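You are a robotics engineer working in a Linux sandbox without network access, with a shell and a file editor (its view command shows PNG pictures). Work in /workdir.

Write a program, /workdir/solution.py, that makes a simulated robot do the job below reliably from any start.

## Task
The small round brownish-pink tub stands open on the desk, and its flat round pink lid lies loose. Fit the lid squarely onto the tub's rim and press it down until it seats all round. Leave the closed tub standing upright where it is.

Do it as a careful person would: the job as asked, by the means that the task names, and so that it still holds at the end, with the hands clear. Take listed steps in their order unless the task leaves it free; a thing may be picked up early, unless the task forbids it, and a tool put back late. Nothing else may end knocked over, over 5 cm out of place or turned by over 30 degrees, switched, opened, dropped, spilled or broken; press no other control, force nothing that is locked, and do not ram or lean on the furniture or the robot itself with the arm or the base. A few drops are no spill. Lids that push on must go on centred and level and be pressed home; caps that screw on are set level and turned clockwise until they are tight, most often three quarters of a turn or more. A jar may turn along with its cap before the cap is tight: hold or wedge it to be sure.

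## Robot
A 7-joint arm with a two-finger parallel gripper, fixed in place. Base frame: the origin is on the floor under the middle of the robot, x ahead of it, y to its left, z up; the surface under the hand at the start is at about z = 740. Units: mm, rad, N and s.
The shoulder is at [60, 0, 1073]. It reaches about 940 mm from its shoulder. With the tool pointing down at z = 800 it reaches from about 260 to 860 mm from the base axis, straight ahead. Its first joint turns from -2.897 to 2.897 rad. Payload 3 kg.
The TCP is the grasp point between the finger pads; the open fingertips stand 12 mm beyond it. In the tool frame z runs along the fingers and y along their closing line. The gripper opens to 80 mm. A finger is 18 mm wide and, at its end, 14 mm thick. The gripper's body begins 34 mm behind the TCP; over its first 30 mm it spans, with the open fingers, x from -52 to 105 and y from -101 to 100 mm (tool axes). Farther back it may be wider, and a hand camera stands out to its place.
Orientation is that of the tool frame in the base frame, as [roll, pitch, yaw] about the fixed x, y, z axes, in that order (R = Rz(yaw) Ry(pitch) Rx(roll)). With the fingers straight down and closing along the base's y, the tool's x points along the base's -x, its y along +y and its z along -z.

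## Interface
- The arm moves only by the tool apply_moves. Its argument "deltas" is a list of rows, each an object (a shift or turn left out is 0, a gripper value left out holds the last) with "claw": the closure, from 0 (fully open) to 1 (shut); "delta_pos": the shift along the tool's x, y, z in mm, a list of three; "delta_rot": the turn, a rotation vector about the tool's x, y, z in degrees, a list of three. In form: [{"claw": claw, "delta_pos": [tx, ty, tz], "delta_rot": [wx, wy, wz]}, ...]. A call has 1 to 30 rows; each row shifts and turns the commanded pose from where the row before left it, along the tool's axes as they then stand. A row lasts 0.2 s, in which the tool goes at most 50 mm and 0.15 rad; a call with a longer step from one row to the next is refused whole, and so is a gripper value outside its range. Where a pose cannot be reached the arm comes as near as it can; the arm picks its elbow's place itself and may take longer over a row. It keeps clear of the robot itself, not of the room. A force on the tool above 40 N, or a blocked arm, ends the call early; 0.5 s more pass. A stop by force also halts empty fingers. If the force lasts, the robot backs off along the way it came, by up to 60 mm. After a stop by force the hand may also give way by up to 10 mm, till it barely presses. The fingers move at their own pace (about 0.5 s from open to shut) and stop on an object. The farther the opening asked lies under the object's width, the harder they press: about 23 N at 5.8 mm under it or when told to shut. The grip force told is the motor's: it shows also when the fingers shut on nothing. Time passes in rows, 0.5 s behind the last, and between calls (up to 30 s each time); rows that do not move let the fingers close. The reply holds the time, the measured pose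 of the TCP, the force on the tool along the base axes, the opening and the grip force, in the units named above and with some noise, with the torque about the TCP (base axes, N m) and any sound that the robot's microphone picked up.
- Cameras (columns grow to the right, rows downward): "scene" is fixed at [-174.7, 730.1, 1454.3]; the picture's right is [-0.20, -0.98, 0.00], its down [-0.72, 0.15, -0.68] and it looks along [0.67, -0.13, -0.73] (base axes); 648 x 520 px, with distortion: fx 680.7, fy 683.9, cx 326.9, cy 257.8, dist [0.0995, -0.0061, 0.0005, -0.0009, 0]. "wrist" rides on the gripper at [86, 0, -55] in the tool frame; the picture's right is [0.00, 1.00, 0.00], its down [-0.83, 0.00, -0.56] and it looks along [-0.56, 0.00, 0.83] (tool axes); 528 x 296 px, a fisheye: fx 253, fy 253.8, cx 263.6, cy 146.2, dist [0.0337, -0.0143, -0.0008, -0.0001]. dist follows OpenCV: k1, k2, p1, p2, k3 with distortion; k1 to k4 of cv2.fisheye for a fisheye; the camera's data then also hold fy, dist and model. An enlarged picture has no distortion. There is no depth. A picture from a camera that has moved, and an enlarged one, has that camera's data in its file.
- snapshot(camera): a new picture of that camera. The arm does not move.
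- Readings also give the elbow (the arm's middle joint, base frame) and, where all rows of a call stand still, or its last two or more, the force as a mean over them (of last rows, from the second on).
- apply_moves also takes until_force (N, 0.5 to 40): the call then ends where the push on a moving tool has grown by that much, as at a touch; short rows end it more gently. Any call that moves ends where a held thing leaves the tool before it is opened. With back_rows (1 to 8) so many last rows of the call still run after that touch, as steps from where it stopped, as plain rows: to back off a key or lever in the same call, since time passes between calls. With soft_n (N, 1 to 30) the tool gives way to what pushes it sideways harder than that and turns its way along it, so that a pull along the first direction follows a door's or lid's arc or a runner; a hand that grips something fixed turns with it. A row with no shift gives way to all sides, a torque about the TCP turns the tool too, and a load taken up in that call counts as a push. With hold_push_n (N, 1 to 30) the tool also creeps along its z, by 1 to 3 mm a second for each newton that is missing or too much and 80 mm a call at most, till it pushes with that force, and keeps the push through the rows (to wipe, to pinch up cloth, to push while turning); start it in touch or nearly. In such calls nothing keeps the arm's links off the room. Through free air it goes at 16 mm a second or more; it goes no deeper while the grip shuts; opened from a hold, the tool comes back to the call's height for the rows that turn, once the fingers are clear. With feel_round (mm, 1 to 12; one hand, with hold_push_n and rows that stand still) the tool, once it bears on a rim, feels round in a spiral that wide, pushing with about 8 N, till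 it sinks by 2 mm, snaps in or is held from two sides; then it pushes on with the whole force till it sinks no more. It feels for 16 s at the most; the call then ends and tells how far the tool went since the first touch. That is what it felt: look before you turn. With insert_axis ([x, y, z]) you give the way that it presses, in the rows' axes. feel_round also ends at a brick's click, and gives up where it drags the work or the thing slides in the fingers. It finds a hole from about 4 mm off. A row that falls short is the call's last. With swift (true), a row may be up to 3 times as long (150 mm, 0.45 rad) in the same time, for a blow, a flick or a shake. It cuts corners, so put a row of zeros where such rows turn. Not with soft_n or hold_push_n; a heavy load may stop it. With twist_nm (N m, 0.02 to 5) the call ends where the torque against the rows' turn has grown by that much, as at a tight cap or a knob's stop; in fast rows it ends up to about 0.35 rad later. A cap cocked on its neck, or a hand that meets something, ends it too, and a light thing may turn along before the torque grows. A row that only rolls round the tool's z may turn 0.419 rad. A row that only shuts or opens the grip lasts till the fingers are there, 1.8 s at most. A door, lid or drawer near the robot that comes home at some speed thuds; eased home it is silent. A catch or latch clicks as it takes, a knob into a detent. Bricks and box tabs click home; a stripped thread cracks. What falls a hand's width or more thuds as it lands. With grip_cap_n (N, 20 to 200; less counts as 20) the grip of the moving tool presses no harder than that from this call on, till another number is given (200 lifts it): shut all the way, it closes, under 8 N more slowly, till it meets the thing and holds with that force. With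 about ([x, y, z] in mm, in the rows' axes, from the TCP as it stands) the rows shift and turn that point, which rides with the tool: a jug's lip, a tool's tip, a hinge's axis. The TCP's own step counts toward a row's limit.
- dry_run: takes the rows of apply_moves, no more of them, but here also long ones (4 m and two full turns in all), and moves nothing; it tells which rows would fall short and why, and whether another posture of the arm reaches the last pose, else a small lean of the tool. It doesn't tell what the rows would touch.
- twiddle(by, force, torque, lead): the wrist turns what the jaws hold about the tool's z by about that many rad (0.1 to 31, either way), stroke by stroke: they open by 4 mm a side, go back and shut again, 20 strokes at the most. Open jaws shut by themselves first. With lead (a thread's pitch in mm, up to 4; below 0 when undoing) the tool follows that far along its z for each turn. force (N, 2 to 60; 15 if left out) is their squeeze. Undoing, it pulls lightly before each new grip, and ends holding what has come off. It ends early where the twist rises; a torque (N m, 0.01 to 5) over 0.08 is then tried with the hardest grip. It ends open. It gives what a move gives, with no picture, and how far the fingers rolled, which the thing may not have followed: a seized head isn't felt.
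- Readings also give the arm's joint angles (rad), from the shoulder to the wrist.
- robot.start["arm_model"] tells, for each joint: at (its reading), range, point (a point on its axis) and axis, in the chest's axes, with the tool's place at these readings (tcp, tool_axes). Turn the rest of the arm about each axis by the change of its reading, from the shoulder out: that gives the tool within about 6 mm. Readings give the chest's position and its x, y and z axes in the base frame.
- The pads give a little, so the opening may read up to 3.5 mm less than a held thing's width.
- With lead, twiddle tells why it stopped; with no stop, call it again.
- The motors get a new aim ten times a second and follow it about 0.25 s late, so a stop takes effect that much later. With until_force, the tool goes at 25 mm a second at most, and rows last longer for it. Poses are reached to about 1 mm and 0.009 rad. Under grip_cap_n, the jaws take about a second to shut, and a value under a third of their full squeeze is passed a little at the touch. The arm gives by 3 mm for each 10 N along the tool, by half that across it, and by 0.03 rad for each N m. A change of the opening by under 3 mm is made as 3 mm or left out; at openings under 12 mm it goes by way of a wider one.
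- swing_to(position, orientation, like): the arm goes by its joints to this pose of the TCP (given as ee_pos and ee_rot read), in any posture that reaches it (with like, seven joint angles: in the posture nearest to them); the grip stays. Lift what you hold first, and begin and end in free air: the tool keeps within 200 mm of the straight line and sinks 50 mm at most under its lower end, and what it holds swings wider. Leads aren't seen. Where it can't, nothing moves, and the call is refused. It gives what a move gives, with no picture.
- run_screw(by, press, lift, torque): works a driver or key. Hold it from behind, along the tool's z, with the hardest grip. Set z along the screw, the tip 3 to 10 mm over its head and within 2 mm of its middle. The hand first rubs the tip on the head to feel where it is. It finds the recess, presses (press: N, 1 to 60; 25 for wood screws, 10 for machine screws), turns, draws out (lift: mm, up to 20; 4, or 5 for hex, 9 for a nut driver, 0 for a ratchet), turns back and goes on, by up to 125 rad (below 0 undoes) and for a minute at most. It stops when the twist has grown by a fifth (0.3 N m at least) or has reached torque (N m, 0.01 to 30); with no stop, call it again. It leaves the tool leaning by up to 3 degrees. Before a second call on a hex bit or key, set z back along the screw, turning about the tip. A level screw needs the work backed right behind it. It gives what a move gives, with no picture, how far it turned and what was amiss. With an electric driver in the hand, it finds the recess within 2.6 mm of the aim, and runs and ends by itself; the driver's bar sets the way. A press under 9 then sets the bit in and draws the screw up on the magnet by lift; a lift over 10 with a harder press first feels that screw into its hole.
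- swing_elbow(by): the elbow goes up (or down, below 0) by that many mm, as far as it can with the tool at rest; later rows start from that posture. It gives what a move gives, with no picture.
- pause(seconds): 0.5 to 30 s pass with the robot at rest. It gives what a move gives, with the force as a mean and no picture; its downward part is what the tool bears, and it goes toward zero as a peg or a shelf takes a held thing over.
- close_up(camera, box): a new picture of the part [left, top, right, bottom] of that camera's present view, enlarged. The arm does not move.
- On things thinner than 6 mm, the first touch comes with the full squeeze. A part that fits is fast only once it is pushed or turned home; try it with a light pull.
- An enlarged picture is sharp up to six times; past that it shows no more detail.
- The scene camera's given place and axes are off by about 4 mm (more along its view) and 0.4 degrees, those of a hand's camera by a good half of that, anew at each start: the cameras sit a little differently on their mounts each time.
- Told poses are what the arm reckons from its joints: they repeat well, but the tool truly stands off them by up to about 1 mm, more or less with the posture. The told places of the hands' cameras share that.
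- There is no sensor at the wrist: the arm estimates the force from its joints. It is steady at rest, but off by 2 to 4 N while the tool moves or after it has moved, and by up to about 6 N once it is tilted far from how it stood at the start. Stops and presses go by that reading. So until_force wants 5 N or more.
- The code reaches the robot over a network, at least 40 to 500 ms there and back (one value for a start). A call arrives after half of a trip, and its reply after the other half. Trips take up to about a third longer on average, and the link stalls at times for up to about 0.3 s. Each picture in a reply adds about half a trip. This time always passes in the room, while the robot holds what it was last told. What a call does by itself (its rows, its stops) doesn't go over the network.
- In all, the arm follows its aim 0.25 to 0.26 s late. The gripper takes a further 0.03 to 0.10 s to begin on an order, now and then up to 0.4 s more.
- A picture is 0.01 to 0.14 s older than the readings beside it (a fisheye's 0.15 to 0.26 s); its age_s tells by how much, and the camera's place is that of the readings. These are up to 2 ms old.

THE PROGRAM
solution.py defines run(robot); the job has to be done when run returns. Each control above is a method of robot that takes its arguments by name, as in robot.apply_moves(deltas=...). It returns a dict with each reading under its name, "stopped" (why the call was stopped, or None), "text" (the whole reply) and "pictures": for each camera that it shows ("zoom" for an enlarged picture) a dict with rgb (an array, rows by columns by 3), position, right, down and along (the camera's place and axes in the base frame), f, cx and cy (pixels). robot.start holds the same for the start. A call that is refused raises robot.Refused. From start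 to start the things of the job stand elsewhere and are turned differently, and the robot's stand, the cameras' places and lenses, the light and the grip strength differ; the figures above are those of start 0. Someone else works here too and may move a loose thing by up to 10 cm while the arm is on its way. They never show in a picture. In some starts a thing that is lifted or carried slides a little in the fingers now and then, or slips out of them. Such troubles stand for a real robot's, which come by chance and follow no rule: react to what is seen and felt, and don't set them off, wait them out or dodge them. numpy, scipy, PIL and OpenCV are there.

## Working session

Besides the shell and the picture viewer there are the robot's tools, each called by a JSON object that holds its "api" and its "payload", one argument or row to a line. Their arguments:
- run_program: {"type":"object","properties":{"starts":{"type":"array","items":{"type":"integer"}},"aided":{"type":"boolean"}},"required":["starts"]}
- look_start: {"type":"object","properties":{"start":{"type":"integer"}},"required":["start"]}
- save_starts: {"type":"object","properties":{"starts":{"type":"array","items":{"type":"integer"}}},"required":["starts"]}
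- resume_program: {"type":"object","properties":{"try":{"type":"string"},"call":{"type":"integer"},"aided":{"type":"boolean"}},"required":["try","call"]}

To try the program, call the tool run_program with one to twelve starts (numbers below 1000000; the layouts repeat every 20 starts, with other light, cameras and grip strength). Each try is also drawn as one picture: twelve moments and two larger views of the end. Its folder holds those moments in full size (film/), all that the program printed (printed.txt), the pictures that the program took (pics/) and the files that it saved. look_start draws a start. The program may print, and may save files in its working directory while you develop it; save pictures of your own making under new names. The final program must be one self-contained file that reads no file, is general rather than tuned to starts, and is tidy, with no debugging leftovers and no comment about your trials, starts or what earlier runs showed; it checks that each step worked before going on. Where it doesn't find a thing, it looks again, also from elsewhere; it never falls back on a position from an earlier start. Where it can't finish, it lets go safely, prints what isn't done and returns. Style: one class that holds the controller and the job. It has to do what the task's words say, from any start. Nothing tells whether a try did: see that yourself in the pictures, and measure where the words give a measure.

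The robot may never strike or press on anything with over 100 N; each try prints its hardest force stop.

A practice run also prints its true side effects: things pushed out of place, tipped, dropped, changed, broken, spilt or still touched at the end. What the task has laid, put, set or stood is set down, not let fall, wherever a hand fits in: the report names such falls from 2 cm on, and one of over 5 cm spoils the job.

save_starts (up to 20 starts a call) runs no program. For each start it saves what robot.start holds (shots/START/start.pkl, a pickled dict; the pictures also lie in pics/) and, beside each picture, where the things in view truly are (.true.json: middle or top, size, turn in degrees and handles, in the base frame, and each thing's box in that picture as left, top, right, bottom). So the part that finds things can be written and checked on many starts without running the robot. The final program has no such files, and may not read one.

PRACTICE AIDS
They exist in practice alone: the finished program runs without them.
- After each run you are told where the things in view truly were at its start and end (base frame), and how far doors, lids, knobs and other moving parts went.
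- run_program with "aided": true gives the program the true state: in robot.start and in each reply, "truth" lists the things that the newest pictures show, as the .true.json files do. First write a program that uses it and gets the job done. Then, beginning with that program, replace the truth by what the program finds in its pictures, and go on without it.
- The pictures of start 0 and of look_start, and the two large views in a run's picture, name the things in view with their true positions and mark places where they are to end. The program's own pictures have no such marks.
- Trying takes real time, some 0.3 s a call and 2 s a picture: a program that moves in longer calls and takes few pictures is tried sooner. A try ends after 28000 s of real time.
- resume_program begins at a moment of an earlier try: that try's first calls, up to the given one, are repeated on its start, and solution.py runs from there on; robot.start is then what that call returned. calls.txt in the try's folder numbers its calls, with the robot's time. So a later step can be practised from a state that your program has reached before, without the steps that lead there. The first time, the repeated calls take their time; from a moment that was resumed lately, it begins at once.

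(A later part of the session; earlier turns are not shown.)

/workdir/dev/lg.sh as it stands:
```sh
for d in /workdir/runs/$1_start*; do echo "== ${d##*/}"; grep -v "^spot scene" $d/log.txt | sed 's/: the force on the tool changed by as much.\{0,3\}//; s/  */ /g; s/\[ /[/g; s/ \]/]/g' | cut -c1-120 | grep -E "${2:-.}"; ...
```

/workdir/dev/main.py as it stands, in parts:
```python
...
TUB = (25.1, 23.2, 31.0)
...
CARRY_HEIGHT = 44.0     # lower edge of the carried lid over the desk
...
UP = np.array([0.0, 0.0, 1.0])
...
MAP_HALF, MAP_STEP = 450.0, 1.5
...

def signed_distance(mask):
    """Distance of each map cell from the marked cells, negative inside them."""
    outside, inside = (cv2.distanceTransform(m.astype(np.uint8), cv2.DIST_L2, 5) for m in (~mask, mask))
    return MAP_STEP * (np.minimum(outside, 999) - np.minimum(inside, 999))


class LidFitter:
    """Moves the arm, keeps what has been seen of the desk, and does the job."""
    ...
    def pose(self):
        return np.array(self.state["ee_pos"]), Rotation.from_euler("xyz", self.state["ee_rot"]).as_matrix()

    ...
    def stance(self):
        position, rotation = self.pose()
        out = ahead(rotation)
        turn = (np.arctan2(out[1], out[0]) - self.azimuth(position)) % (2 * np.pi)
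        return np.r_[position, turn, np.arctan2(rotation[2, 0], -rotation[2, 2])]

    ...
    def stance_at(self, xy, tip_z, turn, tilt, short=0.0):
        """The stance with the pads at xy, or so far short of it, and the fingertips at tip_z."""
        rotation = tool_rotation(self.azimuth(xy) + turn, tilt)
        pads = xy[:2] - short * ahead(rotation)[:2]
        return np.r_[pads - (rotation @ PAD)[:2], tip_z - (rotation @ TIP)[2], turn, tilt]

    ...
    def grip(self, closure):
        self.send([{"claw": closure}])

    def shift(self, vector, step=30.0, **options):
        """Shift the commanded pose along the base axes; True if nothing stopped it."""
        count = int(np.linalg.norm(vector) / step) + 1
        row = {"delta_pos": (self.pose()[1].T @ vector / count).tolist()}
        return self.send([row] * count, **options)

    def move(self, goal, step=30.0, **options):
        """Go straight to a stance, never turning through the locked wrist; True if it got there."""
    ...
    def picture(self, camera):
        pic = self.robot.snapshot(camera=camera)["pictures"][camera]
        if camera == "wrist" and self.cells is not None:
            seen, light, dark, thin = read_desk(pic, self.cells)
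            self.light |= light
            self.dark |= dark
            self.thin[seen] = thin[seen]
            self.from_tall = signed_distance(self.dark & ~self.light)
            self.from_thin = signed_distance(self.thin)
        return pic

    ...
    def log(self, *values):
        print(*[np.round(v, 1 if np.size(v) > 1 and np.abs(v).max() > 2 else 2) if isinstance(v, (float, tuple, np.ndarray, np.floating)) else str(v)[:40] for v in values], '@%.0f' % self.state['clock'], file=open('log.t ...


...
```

View /workdir/tmp.png

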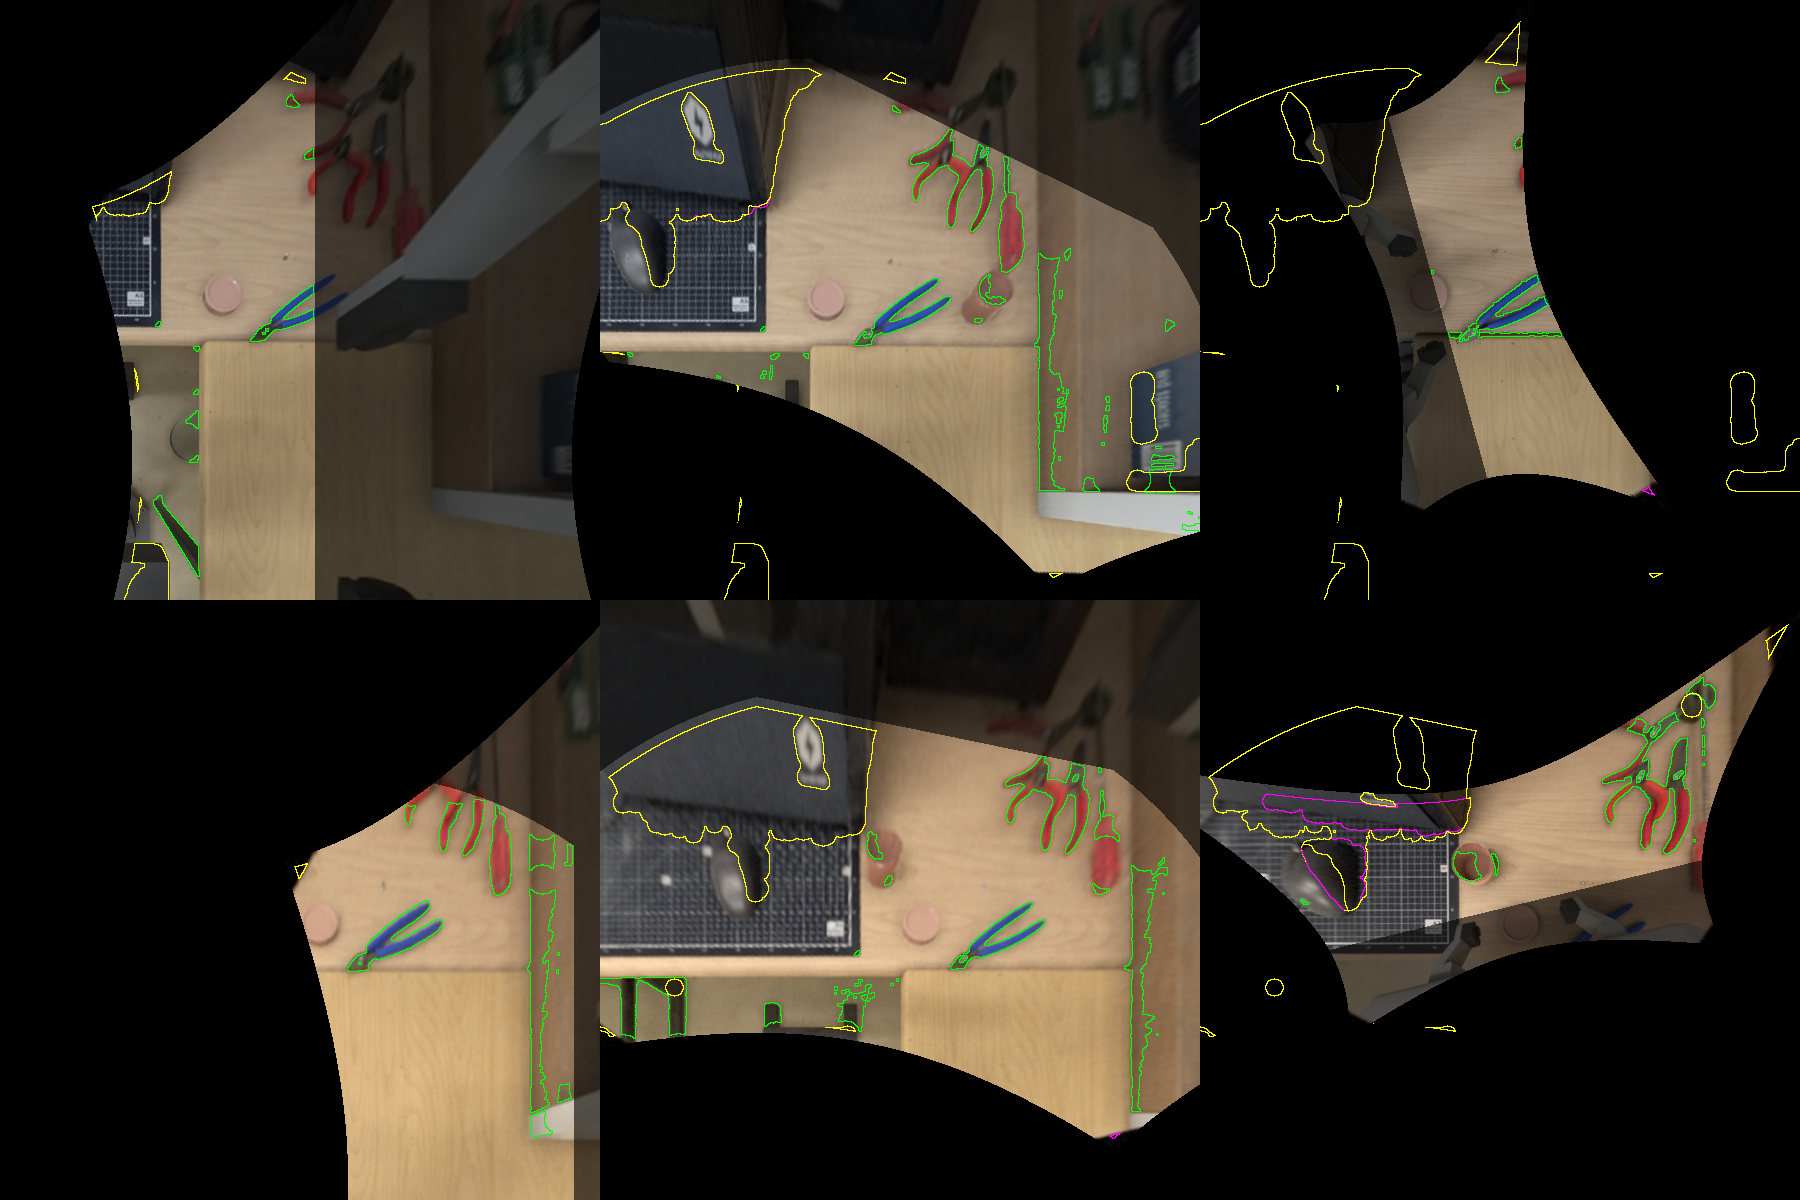

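```bash
cd /workdir/dev && python - <<'E'
s=open('main.py').read()
s=s.replace('''def signed_distance(mask):''','''def large_patches(mask, area):
    _, labels, stats, _ = cv2.connectedComponentsWithStats(mask.astype(np.uint8))
    return mask & (stats[labels, cv2.CC_STAT_AREA] * MAP_STEP ** 2 > area)


def signed_distance(mask):''')
s=s.replace("signed_distance(self.dark & ~self.light)","signed_distance(large_patches(self.dark & ~self.light, 4000))")
s=s.replace("np.round(v, 1 if np.size(v) > 1 and np.abs(v).max() > 2 else 2)","np.round(np.array(v, float), 1 if np.size(v) > 1 and np.abs(v).max() > 8 else 2).tolist()")
open('main.py','w').write(s)
E
cat > tail_drop.py <<'E'

class Dropper(LidFitter):
    todo = DROPS
    def truth(self):
        r = self.robot.snapshot(camera="wrist"); T = {}
        for t in r.get('truth') or []:
            if 'size' in t and (t['name'] == 'small tub' or (t['name'] == 'lid' and max(t['size']) > 50)): T[t['name']] = (t['centre'], t.get('tilt'))
        print('TRUTH', T, file=open('log.txt', 'a'))
    def centre_over_tub(self):
        if not self.todo: return LidFitter.centre_over_tub(self)
        short, side = self.todo.pop(0)
        g = self.stance_at(self.places[TUB], self.desk_z + CARRY_HEIGHT, *self.stance()[3:], short)
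        g[:3] += side * self.pose()[1][:, 1]
        self.move(g); self.log('DROP', short, side)
        self.grip(0.0); self.shift(25 * UP); self.truth(); self.grip(1.0)
        return False
def run(robot): Dropper(robot).run()
E
(cat main.py; echo "DROPS=[(55,0),(8,0),(45,0),(18,0),(36,0),(28,0)]"; cat tail_drop.py) > ../solution.py
```

```text
(no output)
```

{"api": "run_program", "payload": {
  "starts": [59],
  "aided": true
}}

```text
start 59: the program ran to its end; ended at 399 s after 344 calls; force stops 0; side effects: none; picture: runs/011_start59/film.png
truly, at the start (base frame, mm): small tub middle [324.0, 716.0, 756.0], turned -73.0 degrees; wireless mouse middle [21.0, 675.0, 761.0], turned -1.0 degrees; left mouse button middle [7.0, 702.0, 766.0], slid to -0.0 (shut 0.0, open 1.0); scroll wheel middle [21.0, 706.0, 767.0], turned to -0.0 degrees (shut 0.0, open 360.0); right mouse button middle [35.0, 701.0, 766.0], slid to -0.0 (shut 0.0, open 1.0); glass side door middle [22.0, 766.0, 1027.0], turned to -0.0 degrees (shut 0.0, open 110.0); work mat middle [-25.0, 714.0, 741.0], turned 0.0 degrees
truly, at the end (base frame, mm): small tub middle [323.0, 716.0, 756.0], turned -73.0 degrees; lid middle [340.0, 677.0, 761.0], turned 3.0 degrees; wire nippers middle [396.0, 594.0, 746.0], turned 0.0 degrees; wire nippers handle middle [417.0, 582.0, 746.0], turned to -0.0 degrees (shut 0.0, open 32.0); case screw middle [386.0, 670.0, 743.0], turned 1.0 degrees; glass side door middle [22.0, 766.0, 1027.0], turned to -0.0 degrees (shut 0.0, open 110.0); right mouse button middle [35.0, 701.0, 766.0], slid to -0.0 (shut 0.0, open 1.0); wireless mouse middle [21.0, 675.0, 761.0], turned -1.0 degrees; scroll wheel middle [21.0, 706.0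, 767.0], turned to -0.0 degrees (shut 0.0, open 360.0); left mouse button middle [7.0, 702.0, 766.0], slid to -0.0 (shut 0.0, open 1.0); cooler fan rotor middle [38.0, 863.0, 1071.0], turned to 0.0 degrees (shut 0.0, open 360.0); small pliers middle [446.0, 799.0, 747.0], turned 0.0 degrees; work mat middle [-25.0, 714.0, 741.0], turned 0.0 degrees; small pliers handle middle [479.0, 791.0, 754.0], turned to 0.0 degrees (shut 0.0, open 32.0); combination pliers middle [499.0, 794.0, 746.0], turned 0.0 degrees; memory stick middle [98.0, 912.0, 1078.0], turned 82.0 degrees
truly, parts that move: left mouse button slides from 0 (shut) to 1 (open) mm: -0 at the start, -0 to -0 on the way, -0 at the end; scroll wheel turns from 0 (shut) to 360 (open) degrees: -0 at the start, -0 to -0 on the way, -0 at the end; right mouse button slides from 0 (shut) to 1 (open) mm: -0 at the start, -0 to -0 on the way, -0 at the end; glass side door turns from 0 (shut) to 110 (open) degrees: -0 at the start, -0 to -0 on the way, -0 at the end; wire nippers handle turns from 0 (shut) to 32 (open) degrees: -0 at the start, -0 to -0 on the way, -0 at the end; bottom front fan rotor turns from 0 (shut) to 360 (open) degrees: -0 at the start, -0 to -0 on the way, -0 at the end; small pliers handle turns from 0 (shut) to 32 (open) degrees: 0 at the start, 0 to 0 on the way, 0 at the end; combination pliers handle turns from 0 (shut) to 32 (open) degrees: 0 at the start, 0 to 0 on the way, 0 at the end
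The tub is not closed: the lid would not seat.
```

```bash
cd /workdir && bash dev/lg.sh 011 'DROP|TRUTH|spot|grip|bump|press|held|closed' | head -70
```

```text
== 011_start59
spot wrist True [291.0, 609.6, 745.1] 1.0 [-0.23, 0.13, -0.09] @17
grip 56.8 29.2 740.72 @27
spot wrist False [324.9, 715.9, 767.4] 0.99 [-0.81, 0.29, -0.04] @30
DROP 55 0 @32
TRUTH {'small tub': ([324.0, 716.0, 756.0], 0), 'lid': ([338.0, 664.0, 745.0], 0)}
spot wrist True [338.5, 664.2, 745.1] 1.0 [-0.26, 0.13, -0.08] @38
bump True @44
spot wrist True [338.3, 663.9, 744.6] 0.94 [-0.12, 0.12, -0.09] @50
grip 57.1 29.0 740.71 @59
spot wrist False [324.9, 715.8, 767.4] 0.97 [-0.89, 0.28, -0.03] @62
DROP 8 0 @64
TRUTH {'small tub': ([324.0, 716.0, 756.0], 0), 'lid': ([329.0, 707.0, 773.0], 15)}
spot wrist True [325.4, 713.0, 750.4] 0.46 [-0.24, 0.13, -0.07] @72
spot wrist True [328.1, 711.0, 778.6] 0.52 [-0.3, 0.14, -0.07] @72
grip 56.0 28.9 775.12 @79
spot wrist False [323.8, 716.1, 767.3] 1.0 [-0.83, 0.3, -0.04] @82
DROP 45 0 @83
TRUTH {'small tub': ([323.0, 716.0, 756.0], 0), 'lid': ([340.0, 677.0, 761.0], 37)}
spot wrist True [339.7, 681.2, 751.5] 0.16 [-0.1, 0.12, -0.08] @90
spot wrist True [336.6, 685.1, 764.7] 0.14 [-0.15, 0.12, -0.08] @90
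spot wrist True [442.8, 611.7, 748.5] 0.16 [-0.32, 0.01, -0.01] @100
spot wrist True [344.1, 688.5, 748.5] 0.36 [-0.01, 0.11, -0.1] @100
spot wrist True [476.7, 722.1, 773.5] 0.22 [-0.24, 0.04, -0.01] @100
spot wrist True [339.3, 680.7, 750.4] 0.16 [-0.09, 0.11, -0.09] @112
spot wrist True [338.4, 682.9, 756.8] 0.13 [-0.1, 0.11, -0.09] @112
spot wrist True [442.3, 609.7, 748.5] 0.17 [-0.32, 0.01, -0.01] @123
spot wrist True [344.6, 688.8, 748.5] 0.37 [-0.01, 0.11, -0.1] @123
spot wrist True [477.7, 719.7, 773.5] 0.33 [-0.22, 0.04, -0.01] @123
spot wrist True [339.2, 681.4, 751.6] 0.13 [-0.1, 0.11, -0.09] @135
spot wrist True [505.4, 753.5, 744.2] 0.13 [-0.12, 0.03, -0.01] @135
spot wrist True [337.1, 684.5, 762.2] 0.14 [-0.15, 0.11, -0.09] @135
spot wrist True [442.9, 611.0, 748.5] 0.17 [-0.29, 0.01, -0.02] @146
spot wrist True [344.1, 688.7, 748.5] 0.34 [-0.01, 0.11, -0.1] @146
spot wrist True [477.1, 723.5, 773.5] 0.31 [-0.23, 0.05, -0.01] @146
spot wrist True [339.7, 680.4, 749.1] 0.14 [-0.08, 0.11, -0.09] @158
spot wrist True [338.9, 681.2, 752.2] 0.16 [-0.09, 0.11, -0.09] @158
spot wrist True [442.1, 609.5, 748.5] 0.14 [-0.32, 0.01, -0.02] @169
spot wrist True [475.2, 720.9, 773.5] 0.2 [-0.24, 0.05, -0.01] @169
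spot wrist True [338.5, 682.1, 753.7] 0.2 [-0.1, 0.12, -0.09] @180
spot wrist True [339.6, 680.9, 751.1] 0.16 [-0.1, 0.11, -0.09] @180
spot wrist True [442.7, 611.2, 748.5] 0.13 [-0.29, 0.01, -0.01] @192
spot wrist True [577.3, 743.8, 748.5] 0.18 [-0.06, 0.02, 0.01] @192
spot wrist True [344.1, 688.5, 748.5] 0.37 [-0.01, 0.11, -0.1] @192
spot wrist True [475.5, 721.2, 773.5] 0.21 [-0.25, 0.04, -0.01] @192
spot wrist True [339.1, 679.8, 747.9] 0.17 [-0.09, 0.11, -0.09] @204
spot wrist True [336.3, 685.3, 764.3] 0.17 [-0.17, 0.12, -0.09] @204
spot wrist True [442.6, 610.5, 748.5] 0.17 [-0.29, 0.01, -0.02] @215
spot wrist True [476.8, 722.1, 773.5] 0.22 [-0.24, 0.04, -0.0] @215
spot wrist True [339.2, 681.0, 751.1] 0.16 [-0.1, 0.11, -0.09] @227
spot wrist True [336.7, 684.8, 763.1] 0.13 [-0.16, 0.11, -0.09] @227
spot wrist True [442.7, 611.5, 748.5] 0.14 [-0.31, 0.01, -0.01] @237
spot wrist True [476.7, 723.3, 773.5] 0.22 [-0.24, 0.05, -0.01] @237
spot wrist True [339.3, 681.0, 751.6] 0.19 [-0.09, 0.11, -0.09] @249
spot wrist True [504.7, 753.2, 744.8] 0.18 [-0.14, 0.03, -0.0] @249
spot wrist True [442.3, 609.9, 748.5] 0.18 [-0.31, 0.01, -0.02] @260
spot wrist True [580.4, 711.1, 748.5] 0.28 [-0.19, 0.07, 0.0] @260
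spot wrist True [344.2, 688.8, 748.5] 0.37 [-0.01, 0.11, -0.1] @260
spot wrist True [477.0, 719.0, 773.5] 0.36 [-0.24, 0.05, -0.01] @260
spot wrist True [339.7, 680.6, 749.3] 0.23 [-0.09, 0.11, -0.09] @272
spot wrist True [505.0, 755.0, 745.1] 0.14 [-0.13, 0.03, -0.01] @272
spot wrist True [338.5, 682.5, 756.3] 0.12 [-0.1, 0.11, -0.09] @272
spot wrist True [441.7, 611.9, 748.5] 0.14 [-0.31, 0.01, -0.01] @283
spot wrist True [339.6, 680.5, 749.4] 0.16 [-0.09, 0.11, -0.09] @294
spot wrist True [338.9, 680.7, 751.4] 0.14 [-0.08, 0.11, -0.09] @294
spot wrist True [441.6, 608.9, 748.5] 0.13 [-0.33, 0.01, -0.02] @305
spot wrist True [344.3, 688.7, 748.5] 0.38 [-0.01, 0.11, -0.1] @305
spot wrist True [577.8, 744.1, 748.5] 0.2 [-0.05, 0.01, 0.01] @305
spot wrist True [477.0, 721.7, 773.5] 0.24 [-0.25, 0.04, -0.01] @305
spot wrist True [552.9, 679.7, 773.5] 0.17 [-0.23, 0.07, 0.0] @305
```

```bash
cd /workdir; wc -l dev/main.py; sed -n 1,330p dev/main.py
```

```text
676 dev/main.py
"""Close the small tub: find it and its lid, pick the lid up and press it onto the rim.

The hand works leaning outward, which lengthens its reach and points its camera down.
A pose is kept as a stance (x, y, z, turn, tilt): turn is the heading of the hand's camera side,
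from 0 to 2 pi off the direction away from the shoulder; tilt leans the fingers toward it.
"""
import itertools

import cv2
import numpy as np
from scipy.spatial.transform import Rotation

DESK_Z = 740.0
# Round things: radius at the top, radius at the foot, height.
LID = (28.2, 28.2, 8.5)
TUB = (25.1, 23.2, 31.0)
RIM = (25.1, 25.1, 0.0)
SEAT_HEIGHT = 25.0      # lower edge of the seated lid over the desk
CARRY_HEIGHT = 44.0     # lower edge of the carried lid over the desk
HOVER = 60.0            # fingertips over the lid while looking at it
STAND_OFF = 65.0        # held lid short of the tub while looking at both

PAD = np.array([-5.5, 0.0, 8.4])        # middle of the lowest pads of a leaning hand
TIP = np.array([-9.0, 0.0, 12.0])       # its lowest edge
UP = np.array([0.0, 0.0, 1.0])
TILTS = np.radians([35, 40, 45, 50])
# A leaning hand that heads straight outward locks its wrist, so it heads left or right.
LEFT = np.radians(np.arange(25, 76, 2.5))
RIGHT = 2 * np.pi - LEFT
MAP_HALF, MAP_STEP = 450.0, 1.5


def tool_rotation(heading, tilt):
    out = np.array([np.cos(heading), np.sin(heading), 0.0])
    x = np.cos(tilt) * out + np.sin(tilt) * UP
    z = np.sin(tilt) * out - np.cos(tilt) * UP
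    return np.column_stack([x, np.cross(z, x), z])


def ahead(rotation):
    """Level unit vector along the heading of the hand."""
    return np.cross(UP, rotation[:, 1])


def ring(count):
    angles = np.arange(count) * 2 * np.pi / count
    return np.column_stack([np.cos(angles), np.sin(angles)])


def grid(centre, half, step):
    axis = np.arange(-half, half + step / 2, step)
    return np.dstack(np.meshgrid(centre[0] + axis, centre[1] + axis))


def hand_hull():
    """Points on the open hand, its camera and the wrist, in the tool frame."""
    points = []
    for z, half_x, half_y in ((-34, 16, 94), (-45, 19, 100), (-70, 22, 101), (-110, 28, 99)):
        points += itertools.product((-half_x, half_x), np.linspace(-half_y, half_y, 15), (z,))
    points += itertools.product((-9, 9), (-54, -40, 40, 54), (12, 0, -15))
    points += itertools.product((-52, -35), (-16, 0, 16), (-47, -65, -85))
    points += itertools.product((75, 103), (-14, 14), (-46, -76))
    points += [(x, y, z) for x, y in 48 * ring(10) for z in (-140, -190, -250)]
    return np.array(points, float)


def project(pic, points):
    """Pixel positions of base-frame points; points behind the camera land far outside."""
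    d = np.asarray(points, float) - pic["position"]
    x, y, z = d @ pic["right"], d @ pic["down"], d @ pic["along"]
    in_front = z > 0.2 * np.linalg.norm(d, axis=-1)
    z = np.where(in_front, z, 1.0)
    a, b = x / z, y / z
    k = pic.get("dist")
    if pic.get("model") == "fisheye":
        r = np.hypot(a, b) + 1e-9
        t = np.arctan(r)
        gain = t * np.polyval([k[3], k[2], k[1], k[0], 1.0], t * t) / r
        a, b = a * gain, b * gain
    elif k is not None:
        r2 = a * a + b * b
        in_front &= r2 < 1.0
        gain = np.polyval([k[4], k[1], k[0], 1.0], r2)
        a, b = (a * gain + 2 * k[2] * a * b + k[3] * (r2 + 2 * a * a),
                b * gain + 2 * k[3] * a * b + k[2] * (r2 + 2 * b * b))
    uv = np.stack([pic["cx"] + pic["f"] * a, pic["cy"] + pic.get("fy", pic["f"]) * b], -1)
    return np.where(in_front[..., None], uv, -1e3).astype(np.float32)


def sample(pic, image, xy, z):
    """Values of an image at the points xy (rows by columns by 2) of a level plane; NaN outside."""
    uv = project(pic, np.dstack([xy, np.full(xy.shape[:2], z)]))
    return cv2.remap(image, uv[..., 0], uv[..., 1], cv2.INTER_LINEAR,
                     borderMode=cv2.BORDER_CONSTANT, borderValue=(np.nan,) * 4)


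def pixel_size(pic, point):
    return np.linalg.norm(point - pic["position"]) / pic["f"]


def colour_channels(pic, blur):
    """Logarithms of brightness, red over green and green over blue."""
    rgb = cv2.GaussianBlur(pic["rgb"].astype(np.float32), (0, 0), blur)
    r, g, b = np.log(rgb + 3.0).transpose(2, 0, 1)
    return np.dstack([np.log(rgb.mean(2) + 3.0), r - g, g - b])


def pinkness(pic, blur):
    """High on the lid and the tub, and nearly blind to shadows and wood grain."""
    channels = colour_channels(pic, blur)
    return channels[..., 1] - 0.85 * channels[..., 2]


def outline(eye, centre, top, shape, normal):
    """Outline of an upright round thing seen from eye, as points in the plane of its top."""
    r_top, r_foot, height = shape
    scale = (eye[2] - top) / (eye[2] - top + height)
    upper = centre + r_top * normal
    lower = eye[:2] + (centre + r_foot * normal - eye[:2]) * scale
    return np.where(((lower - upper) * normal).sum(-1, keepdims=True) > 0, lower, upper)


def candidates(pic, shape, around, half):
    """Places at the height of around where a pink patch has the given outline, best first."""
    top = around[2]
    pink = pinkness(pic, float(np.clip(1.2 / pixel_size(pic, around), 0.8, 6.0)))
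    cells = grid(around, half, 2.5)
    score = np.zeros(cells.shape[:2], np.float32)
    normals = ring(20)
    for normal in normals:
        edge = outline(pic["position"], cells, top, shape, normal)
        step = sample(pic, pink, edge - 3.5 * normal, top) - sample(pic, pink, edge + 3.5 * normal, top)
        score += np.nan_to_num(np.clip(step / 0.15, -0.5, 1.0)) / len(normals)
    found = []
    while len(found) < 10 and score.max() > 0.55:
        best = cells[np.unravel_index(score.argmax(), score.shape)]
        found.append(np.r_[best, top])
        score[np.linalg.norm(cells - best, axis=2) < 25] = 0
    return found


def fit_outline(pic, shape, guess, free_height):
    """Fit the outline to the edge of a pink patch: the middle of its top and the share that fits."""
    eye = pic["position"]
    pixel = pixel_size(pic, guess)
    pink = pinkness(pic, max(0.7, 0.3 / pixel))
    normals = ring(90)
    tangents = normals[:, ::-1] * [-1, 1]
    tolerance = 0.6 if free_height else 1.2
    gap = int(max(6, 10 * pixel))
    place, share = np.array(guess, float), 0.0
    for reach in (7.0, 3.5, 2.0):
        offsets = np.arange(-reach - 0.1 * gap, reach + 0.1 * gap, 0.1)
        edge = outline(eye, place[:2], place[2], shape, normals)
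        rays = edge[:, None] + offsets[:, None] * normals[:, None]
        profile = np.mean([sample(pic, pink, rays + side * tangents[:, None], place[2])
                           for side in (-0.7, 0.0, 0.7)], axis=0)
        drop = cv2.GaussianBlur(np.nan_to_num(profile[:, :-2 * gap] - profile[:, 2 * gap:]), (15, 1), 3)
        found = offsets[gap:-gap][drop.argmax(1)]
        valid = drop.max(1) > 0.05
        if valid.sum() < 20:
            return place, 0.0
        design = normals
        if free_height:
            growth = ((edge - eye[:2]) * normals).sum(1) / (eye[2] - place[2])
            design = np.column_stack([normals, growth])
        weight = valid.astype(float)
        for width in (8.0, 4.0, 2.0, 1.4, 1.0, 1.0):
            shift = np.linalg.lstsq(design * weight[:, None], found * weight, rcond=None)[0]
            miss = np.abs(found - design @ shift)
            weight = valid / (1 + (miss / (width * tolerance)) ** 2)
        place[:len(shift)] += shift
        share = float(np.mean(valid & (miss < tolerance)))
    return place, share


def tint(pic, shape, place):
    """Colour channels of a thing's top less those of the desk beside it, or None if out of view."""
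    channels = colour_channels(pic, 1.0)
    normals = ring(36)
    inner = place[:2] + np.linspace(0.2, 0.85, 6)[:, None, None] * shape[0] * normals
    outer = (outline(pic["position"], place[:2], place[2], shape, normals)
             + np.linspace(6, 20, 4)[:, None, None] * normals)
    inside, outside = (sample(pic, channels, xy, place[2]).reshape(-1, 3) for xy in (inner, outer))
    inside, outside = (values[np.isfinite(values[:, 0])] for values in (inside, outside))
    if min(len(inside), len(outside)) < 30:
        return None
    desk = outside[outside[:, 0] >= np.median(outside[:, 0])]
    return np.median(inside, 0) - np.median(desk, 0)


def has_colour(pic, shape, place):
    """Against the desk the lid is a light pink; the inside of the tub is darker and redder."""
    colour = tint(pic, shape, place)
    if colour is None:
        return False
    light, red, yellow = colour
    depth = red - 0.15 * light
    if not (0.06 < red - yellow < 0.6 and -0.25 < yellow < 0.35):
        return False
    return -0.3 < depth < 0.27 if shape == LID else 0.25 < depth < 0.95


def read_desk(pic, cells):
    """Sort the map cells in a hand-camera picture: seen, light, broad and dark, and thin things.

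    Broad, evenly dark things are taken to be tall; a ruled mat is not evenly dark.
    """
    view = sample(pic, colour_channels(pic, 0.5), cells, DESK_Z)
    rays = np.dstack([cells, np.full(cells.shape[:2], DESK_Z)]) - pic["position"]
    clear_of_fingers = rays @ pic["down"] < 0.2 * (rays @ pic["along"])
    seen = np.isfinite(view[..., 0]) & clear_of_fingers & (np.linalg.norm(rays, axis=2) < 700)
    if not seen.any():
        return seen, seen, seen, seen
    values = view[seen]
    desk = np.median(values[values[:, 0] >= np.percentile(values[:, 0], 55)], axis=0)
    view = np.where(seen[..., None], view - desk, np.float32([-3, 0, 0]))
    narrow, broad = (cv2.getStructuringElement(cv2.MORPH_ELLIPSE, (2 * int(radius / MAP_STEP) + 1,) * 2)
                     for radius in (14, 20))
    level = np.exp(cv2.morphologyEx(view[..., 0], cv2.MORPH_CLOSE, narrow))
    odd = (np.linalg.norm(view[..., 1:], axis=2) > 0.33) | (np.exp(view[..., 0]) < 0.55)
    thin = cv2.morphologyEx(odd.astype(np.uint8), cv2.MORPH_TOPHAT, broad)
    thin = cv2.morphologyEx(thin, cv2.MORPH_OPEN, np.ones((3, 3), np.uint8)) > 0
    inner = cv2.erode(seen.astype(np.uint8), narrow) > 0
    return seen, seen & (level > 0.48), inner & (level < 0.35), seen & thin


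def large_patches(mask, area):
    _, labels, stats, _ = cv2.connectedComponentsWithStats(mask.astype(np.uint8))
    return mask & (stats[labels, cv2.CC_STAT_AREA] * MAP_STEP ** 2 > area)


def signed_distance(mask):
    """Distance of each map cell from the marked cells, negative inside them."""
    outside, inside = (cv2.distanceTransform(m.astype(np.uint8), cv2.DIST_L2, 5) for m in (~mask, mask))
    return MAP_STEP * (np.minimum(outside, 999) - np.minimum(inside, 999))


class LidFitter:
    """Moves the arm, keeps what has been seen of the desk, and does the job."""

    def __init__(self, robot):
        self.robot = robot
        self.state = robot.start
        joints = np.array(robot.start["arm_model"]["point"]) + robot.start["chest position"]
        self.shoulder = joints[1]
        self.arm_length = np.linalg.norm(joints[3] - joints[1]) + np.linalg.norm(joints[5] - joints[3])
        position, rotation = self.pose()
        wrist = rotation.T @ (joints[5] - position)
        self.wrist_back, self.wrist_side = -wrist[2], np.hypot(*wrist[:2])
        self.hull = hand_hull()
        self.places = {LID: None, TUB: None}    # middles of the tops, as last seen
        self.cells = None                       # map of the desk
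        self.light = self.dark = self.thin = None
        self.from_tall = self.from_thin = None
        self.bumps = []                         # places and turns at which the hand met something
        self.desk_z = DESK_Z                    # as felt by the fingertips
        self.height_error = 0.0                 # of the hand camera
        self.picked_at = None                   # a free place on the desk
        self.snapped = False

    # ---- poses ----

    def pose(self):
        return np.array(self.state["ee_pos"]), Rotation.from_euler("xyz", self.state["ee_rot"]).as_matrix()

    def azimuth(self, point):
        return np.arctan2(point[1] - self.shoulder[1], point[0] - self.shoulder[0])

    def stance(self):
        position, rotation = self.pose()
        out = ahead(rotation)
        turn = (np.arctan2(out[1], out[0]) - self.azimuth(position)) % (2 * np.pi)
        return np.r_[position, turn, np.arctan2(rotation[2, 0], -rotation[2, 2])]

    def rotation_of(self, stance):
        return tool_rotation(self.azimuth(stance) + stance[3], stance[4])

    def stance_at(self, xy, tip_z, turn, tilt, short=0.0):
        """The stance with the pads at xy, or so far short of it, and the fingertips at tip_z."""
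        rotation = tool_rotation(self.azimuth(xy) + turn, tilt)
        pads = xy[:2] - short * ahead(rotation)[:2]
        return np.r_[pads - (rotation @ PAD)[:2], tip_z - (rotation @ TIP)[2], turn, tilt]

    def pads(self):
        position, rotation = self.pose()
        return position + rotation @ PAD

    def tip_height(self):
        position, rotation = self.pose()
        return (position + rotation @ TIP)[2]

    def holding(self):
        return abs(self.state["grip_width"] - 2 * LID[0]) < 5 and self.state["finger_force"] > 5

    # ---- moving ----

    def send(self, rows, **options):
        """Run rows; True if nothing stopped them."""
        for first in range(0, len(rows), 30):
            self.state = self.robot.apply_moves(deltas=rows[first:first + 30], **options)
            if self.state["stopped"]:
                self.log("  stop", self.state["stopped"][11:], self.stance(), self.state["wrist_force"])
                return False
        return True

    def grip(self, closure):
        self.send([{"claw": closure}])

    def shift(self, vector, step=30.0, **options):
        """Shift the commanded pose along the base axes; True if nothing stopped it."""
        count = int(np.linalg.norm(vector) / step) + 1
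        row = {"delta_pos": (self.pose()[1].T @ vector / count).tolist()}
        return self.send([row] * count, **options)

    def move(self, goal, step=30.0, **options):
        """Go straight to a stance, never turning through the locked wrist; True if it got there."""
        begin, rotation = self.stance(), self.pose()[1]
        change = goal - begin
        length = np.linalg.norm(change[:3])
        angle = np.hypot(abs(change[3]) + length / 400, change[4])
        count = int(max(length / step, angle / 0.12)) + 1
        rows = []
        for part in np.arange(1, count + 1) / count:
            following = self.rotation_of(begin + part * change)
            turn = Rotation.from_matrix(rotation.T @ following).as_rotvec(degrees=True)
            rows.append({"delta_pos": (rotation.T @ change[:3] / count).tolist(), "delta_rot": turn.tolist()})
            rotation = following
        return self.send(rows + [{}], **options) and np.linalg.norm(self.pose()[0] - goal[:3]) < 3
```

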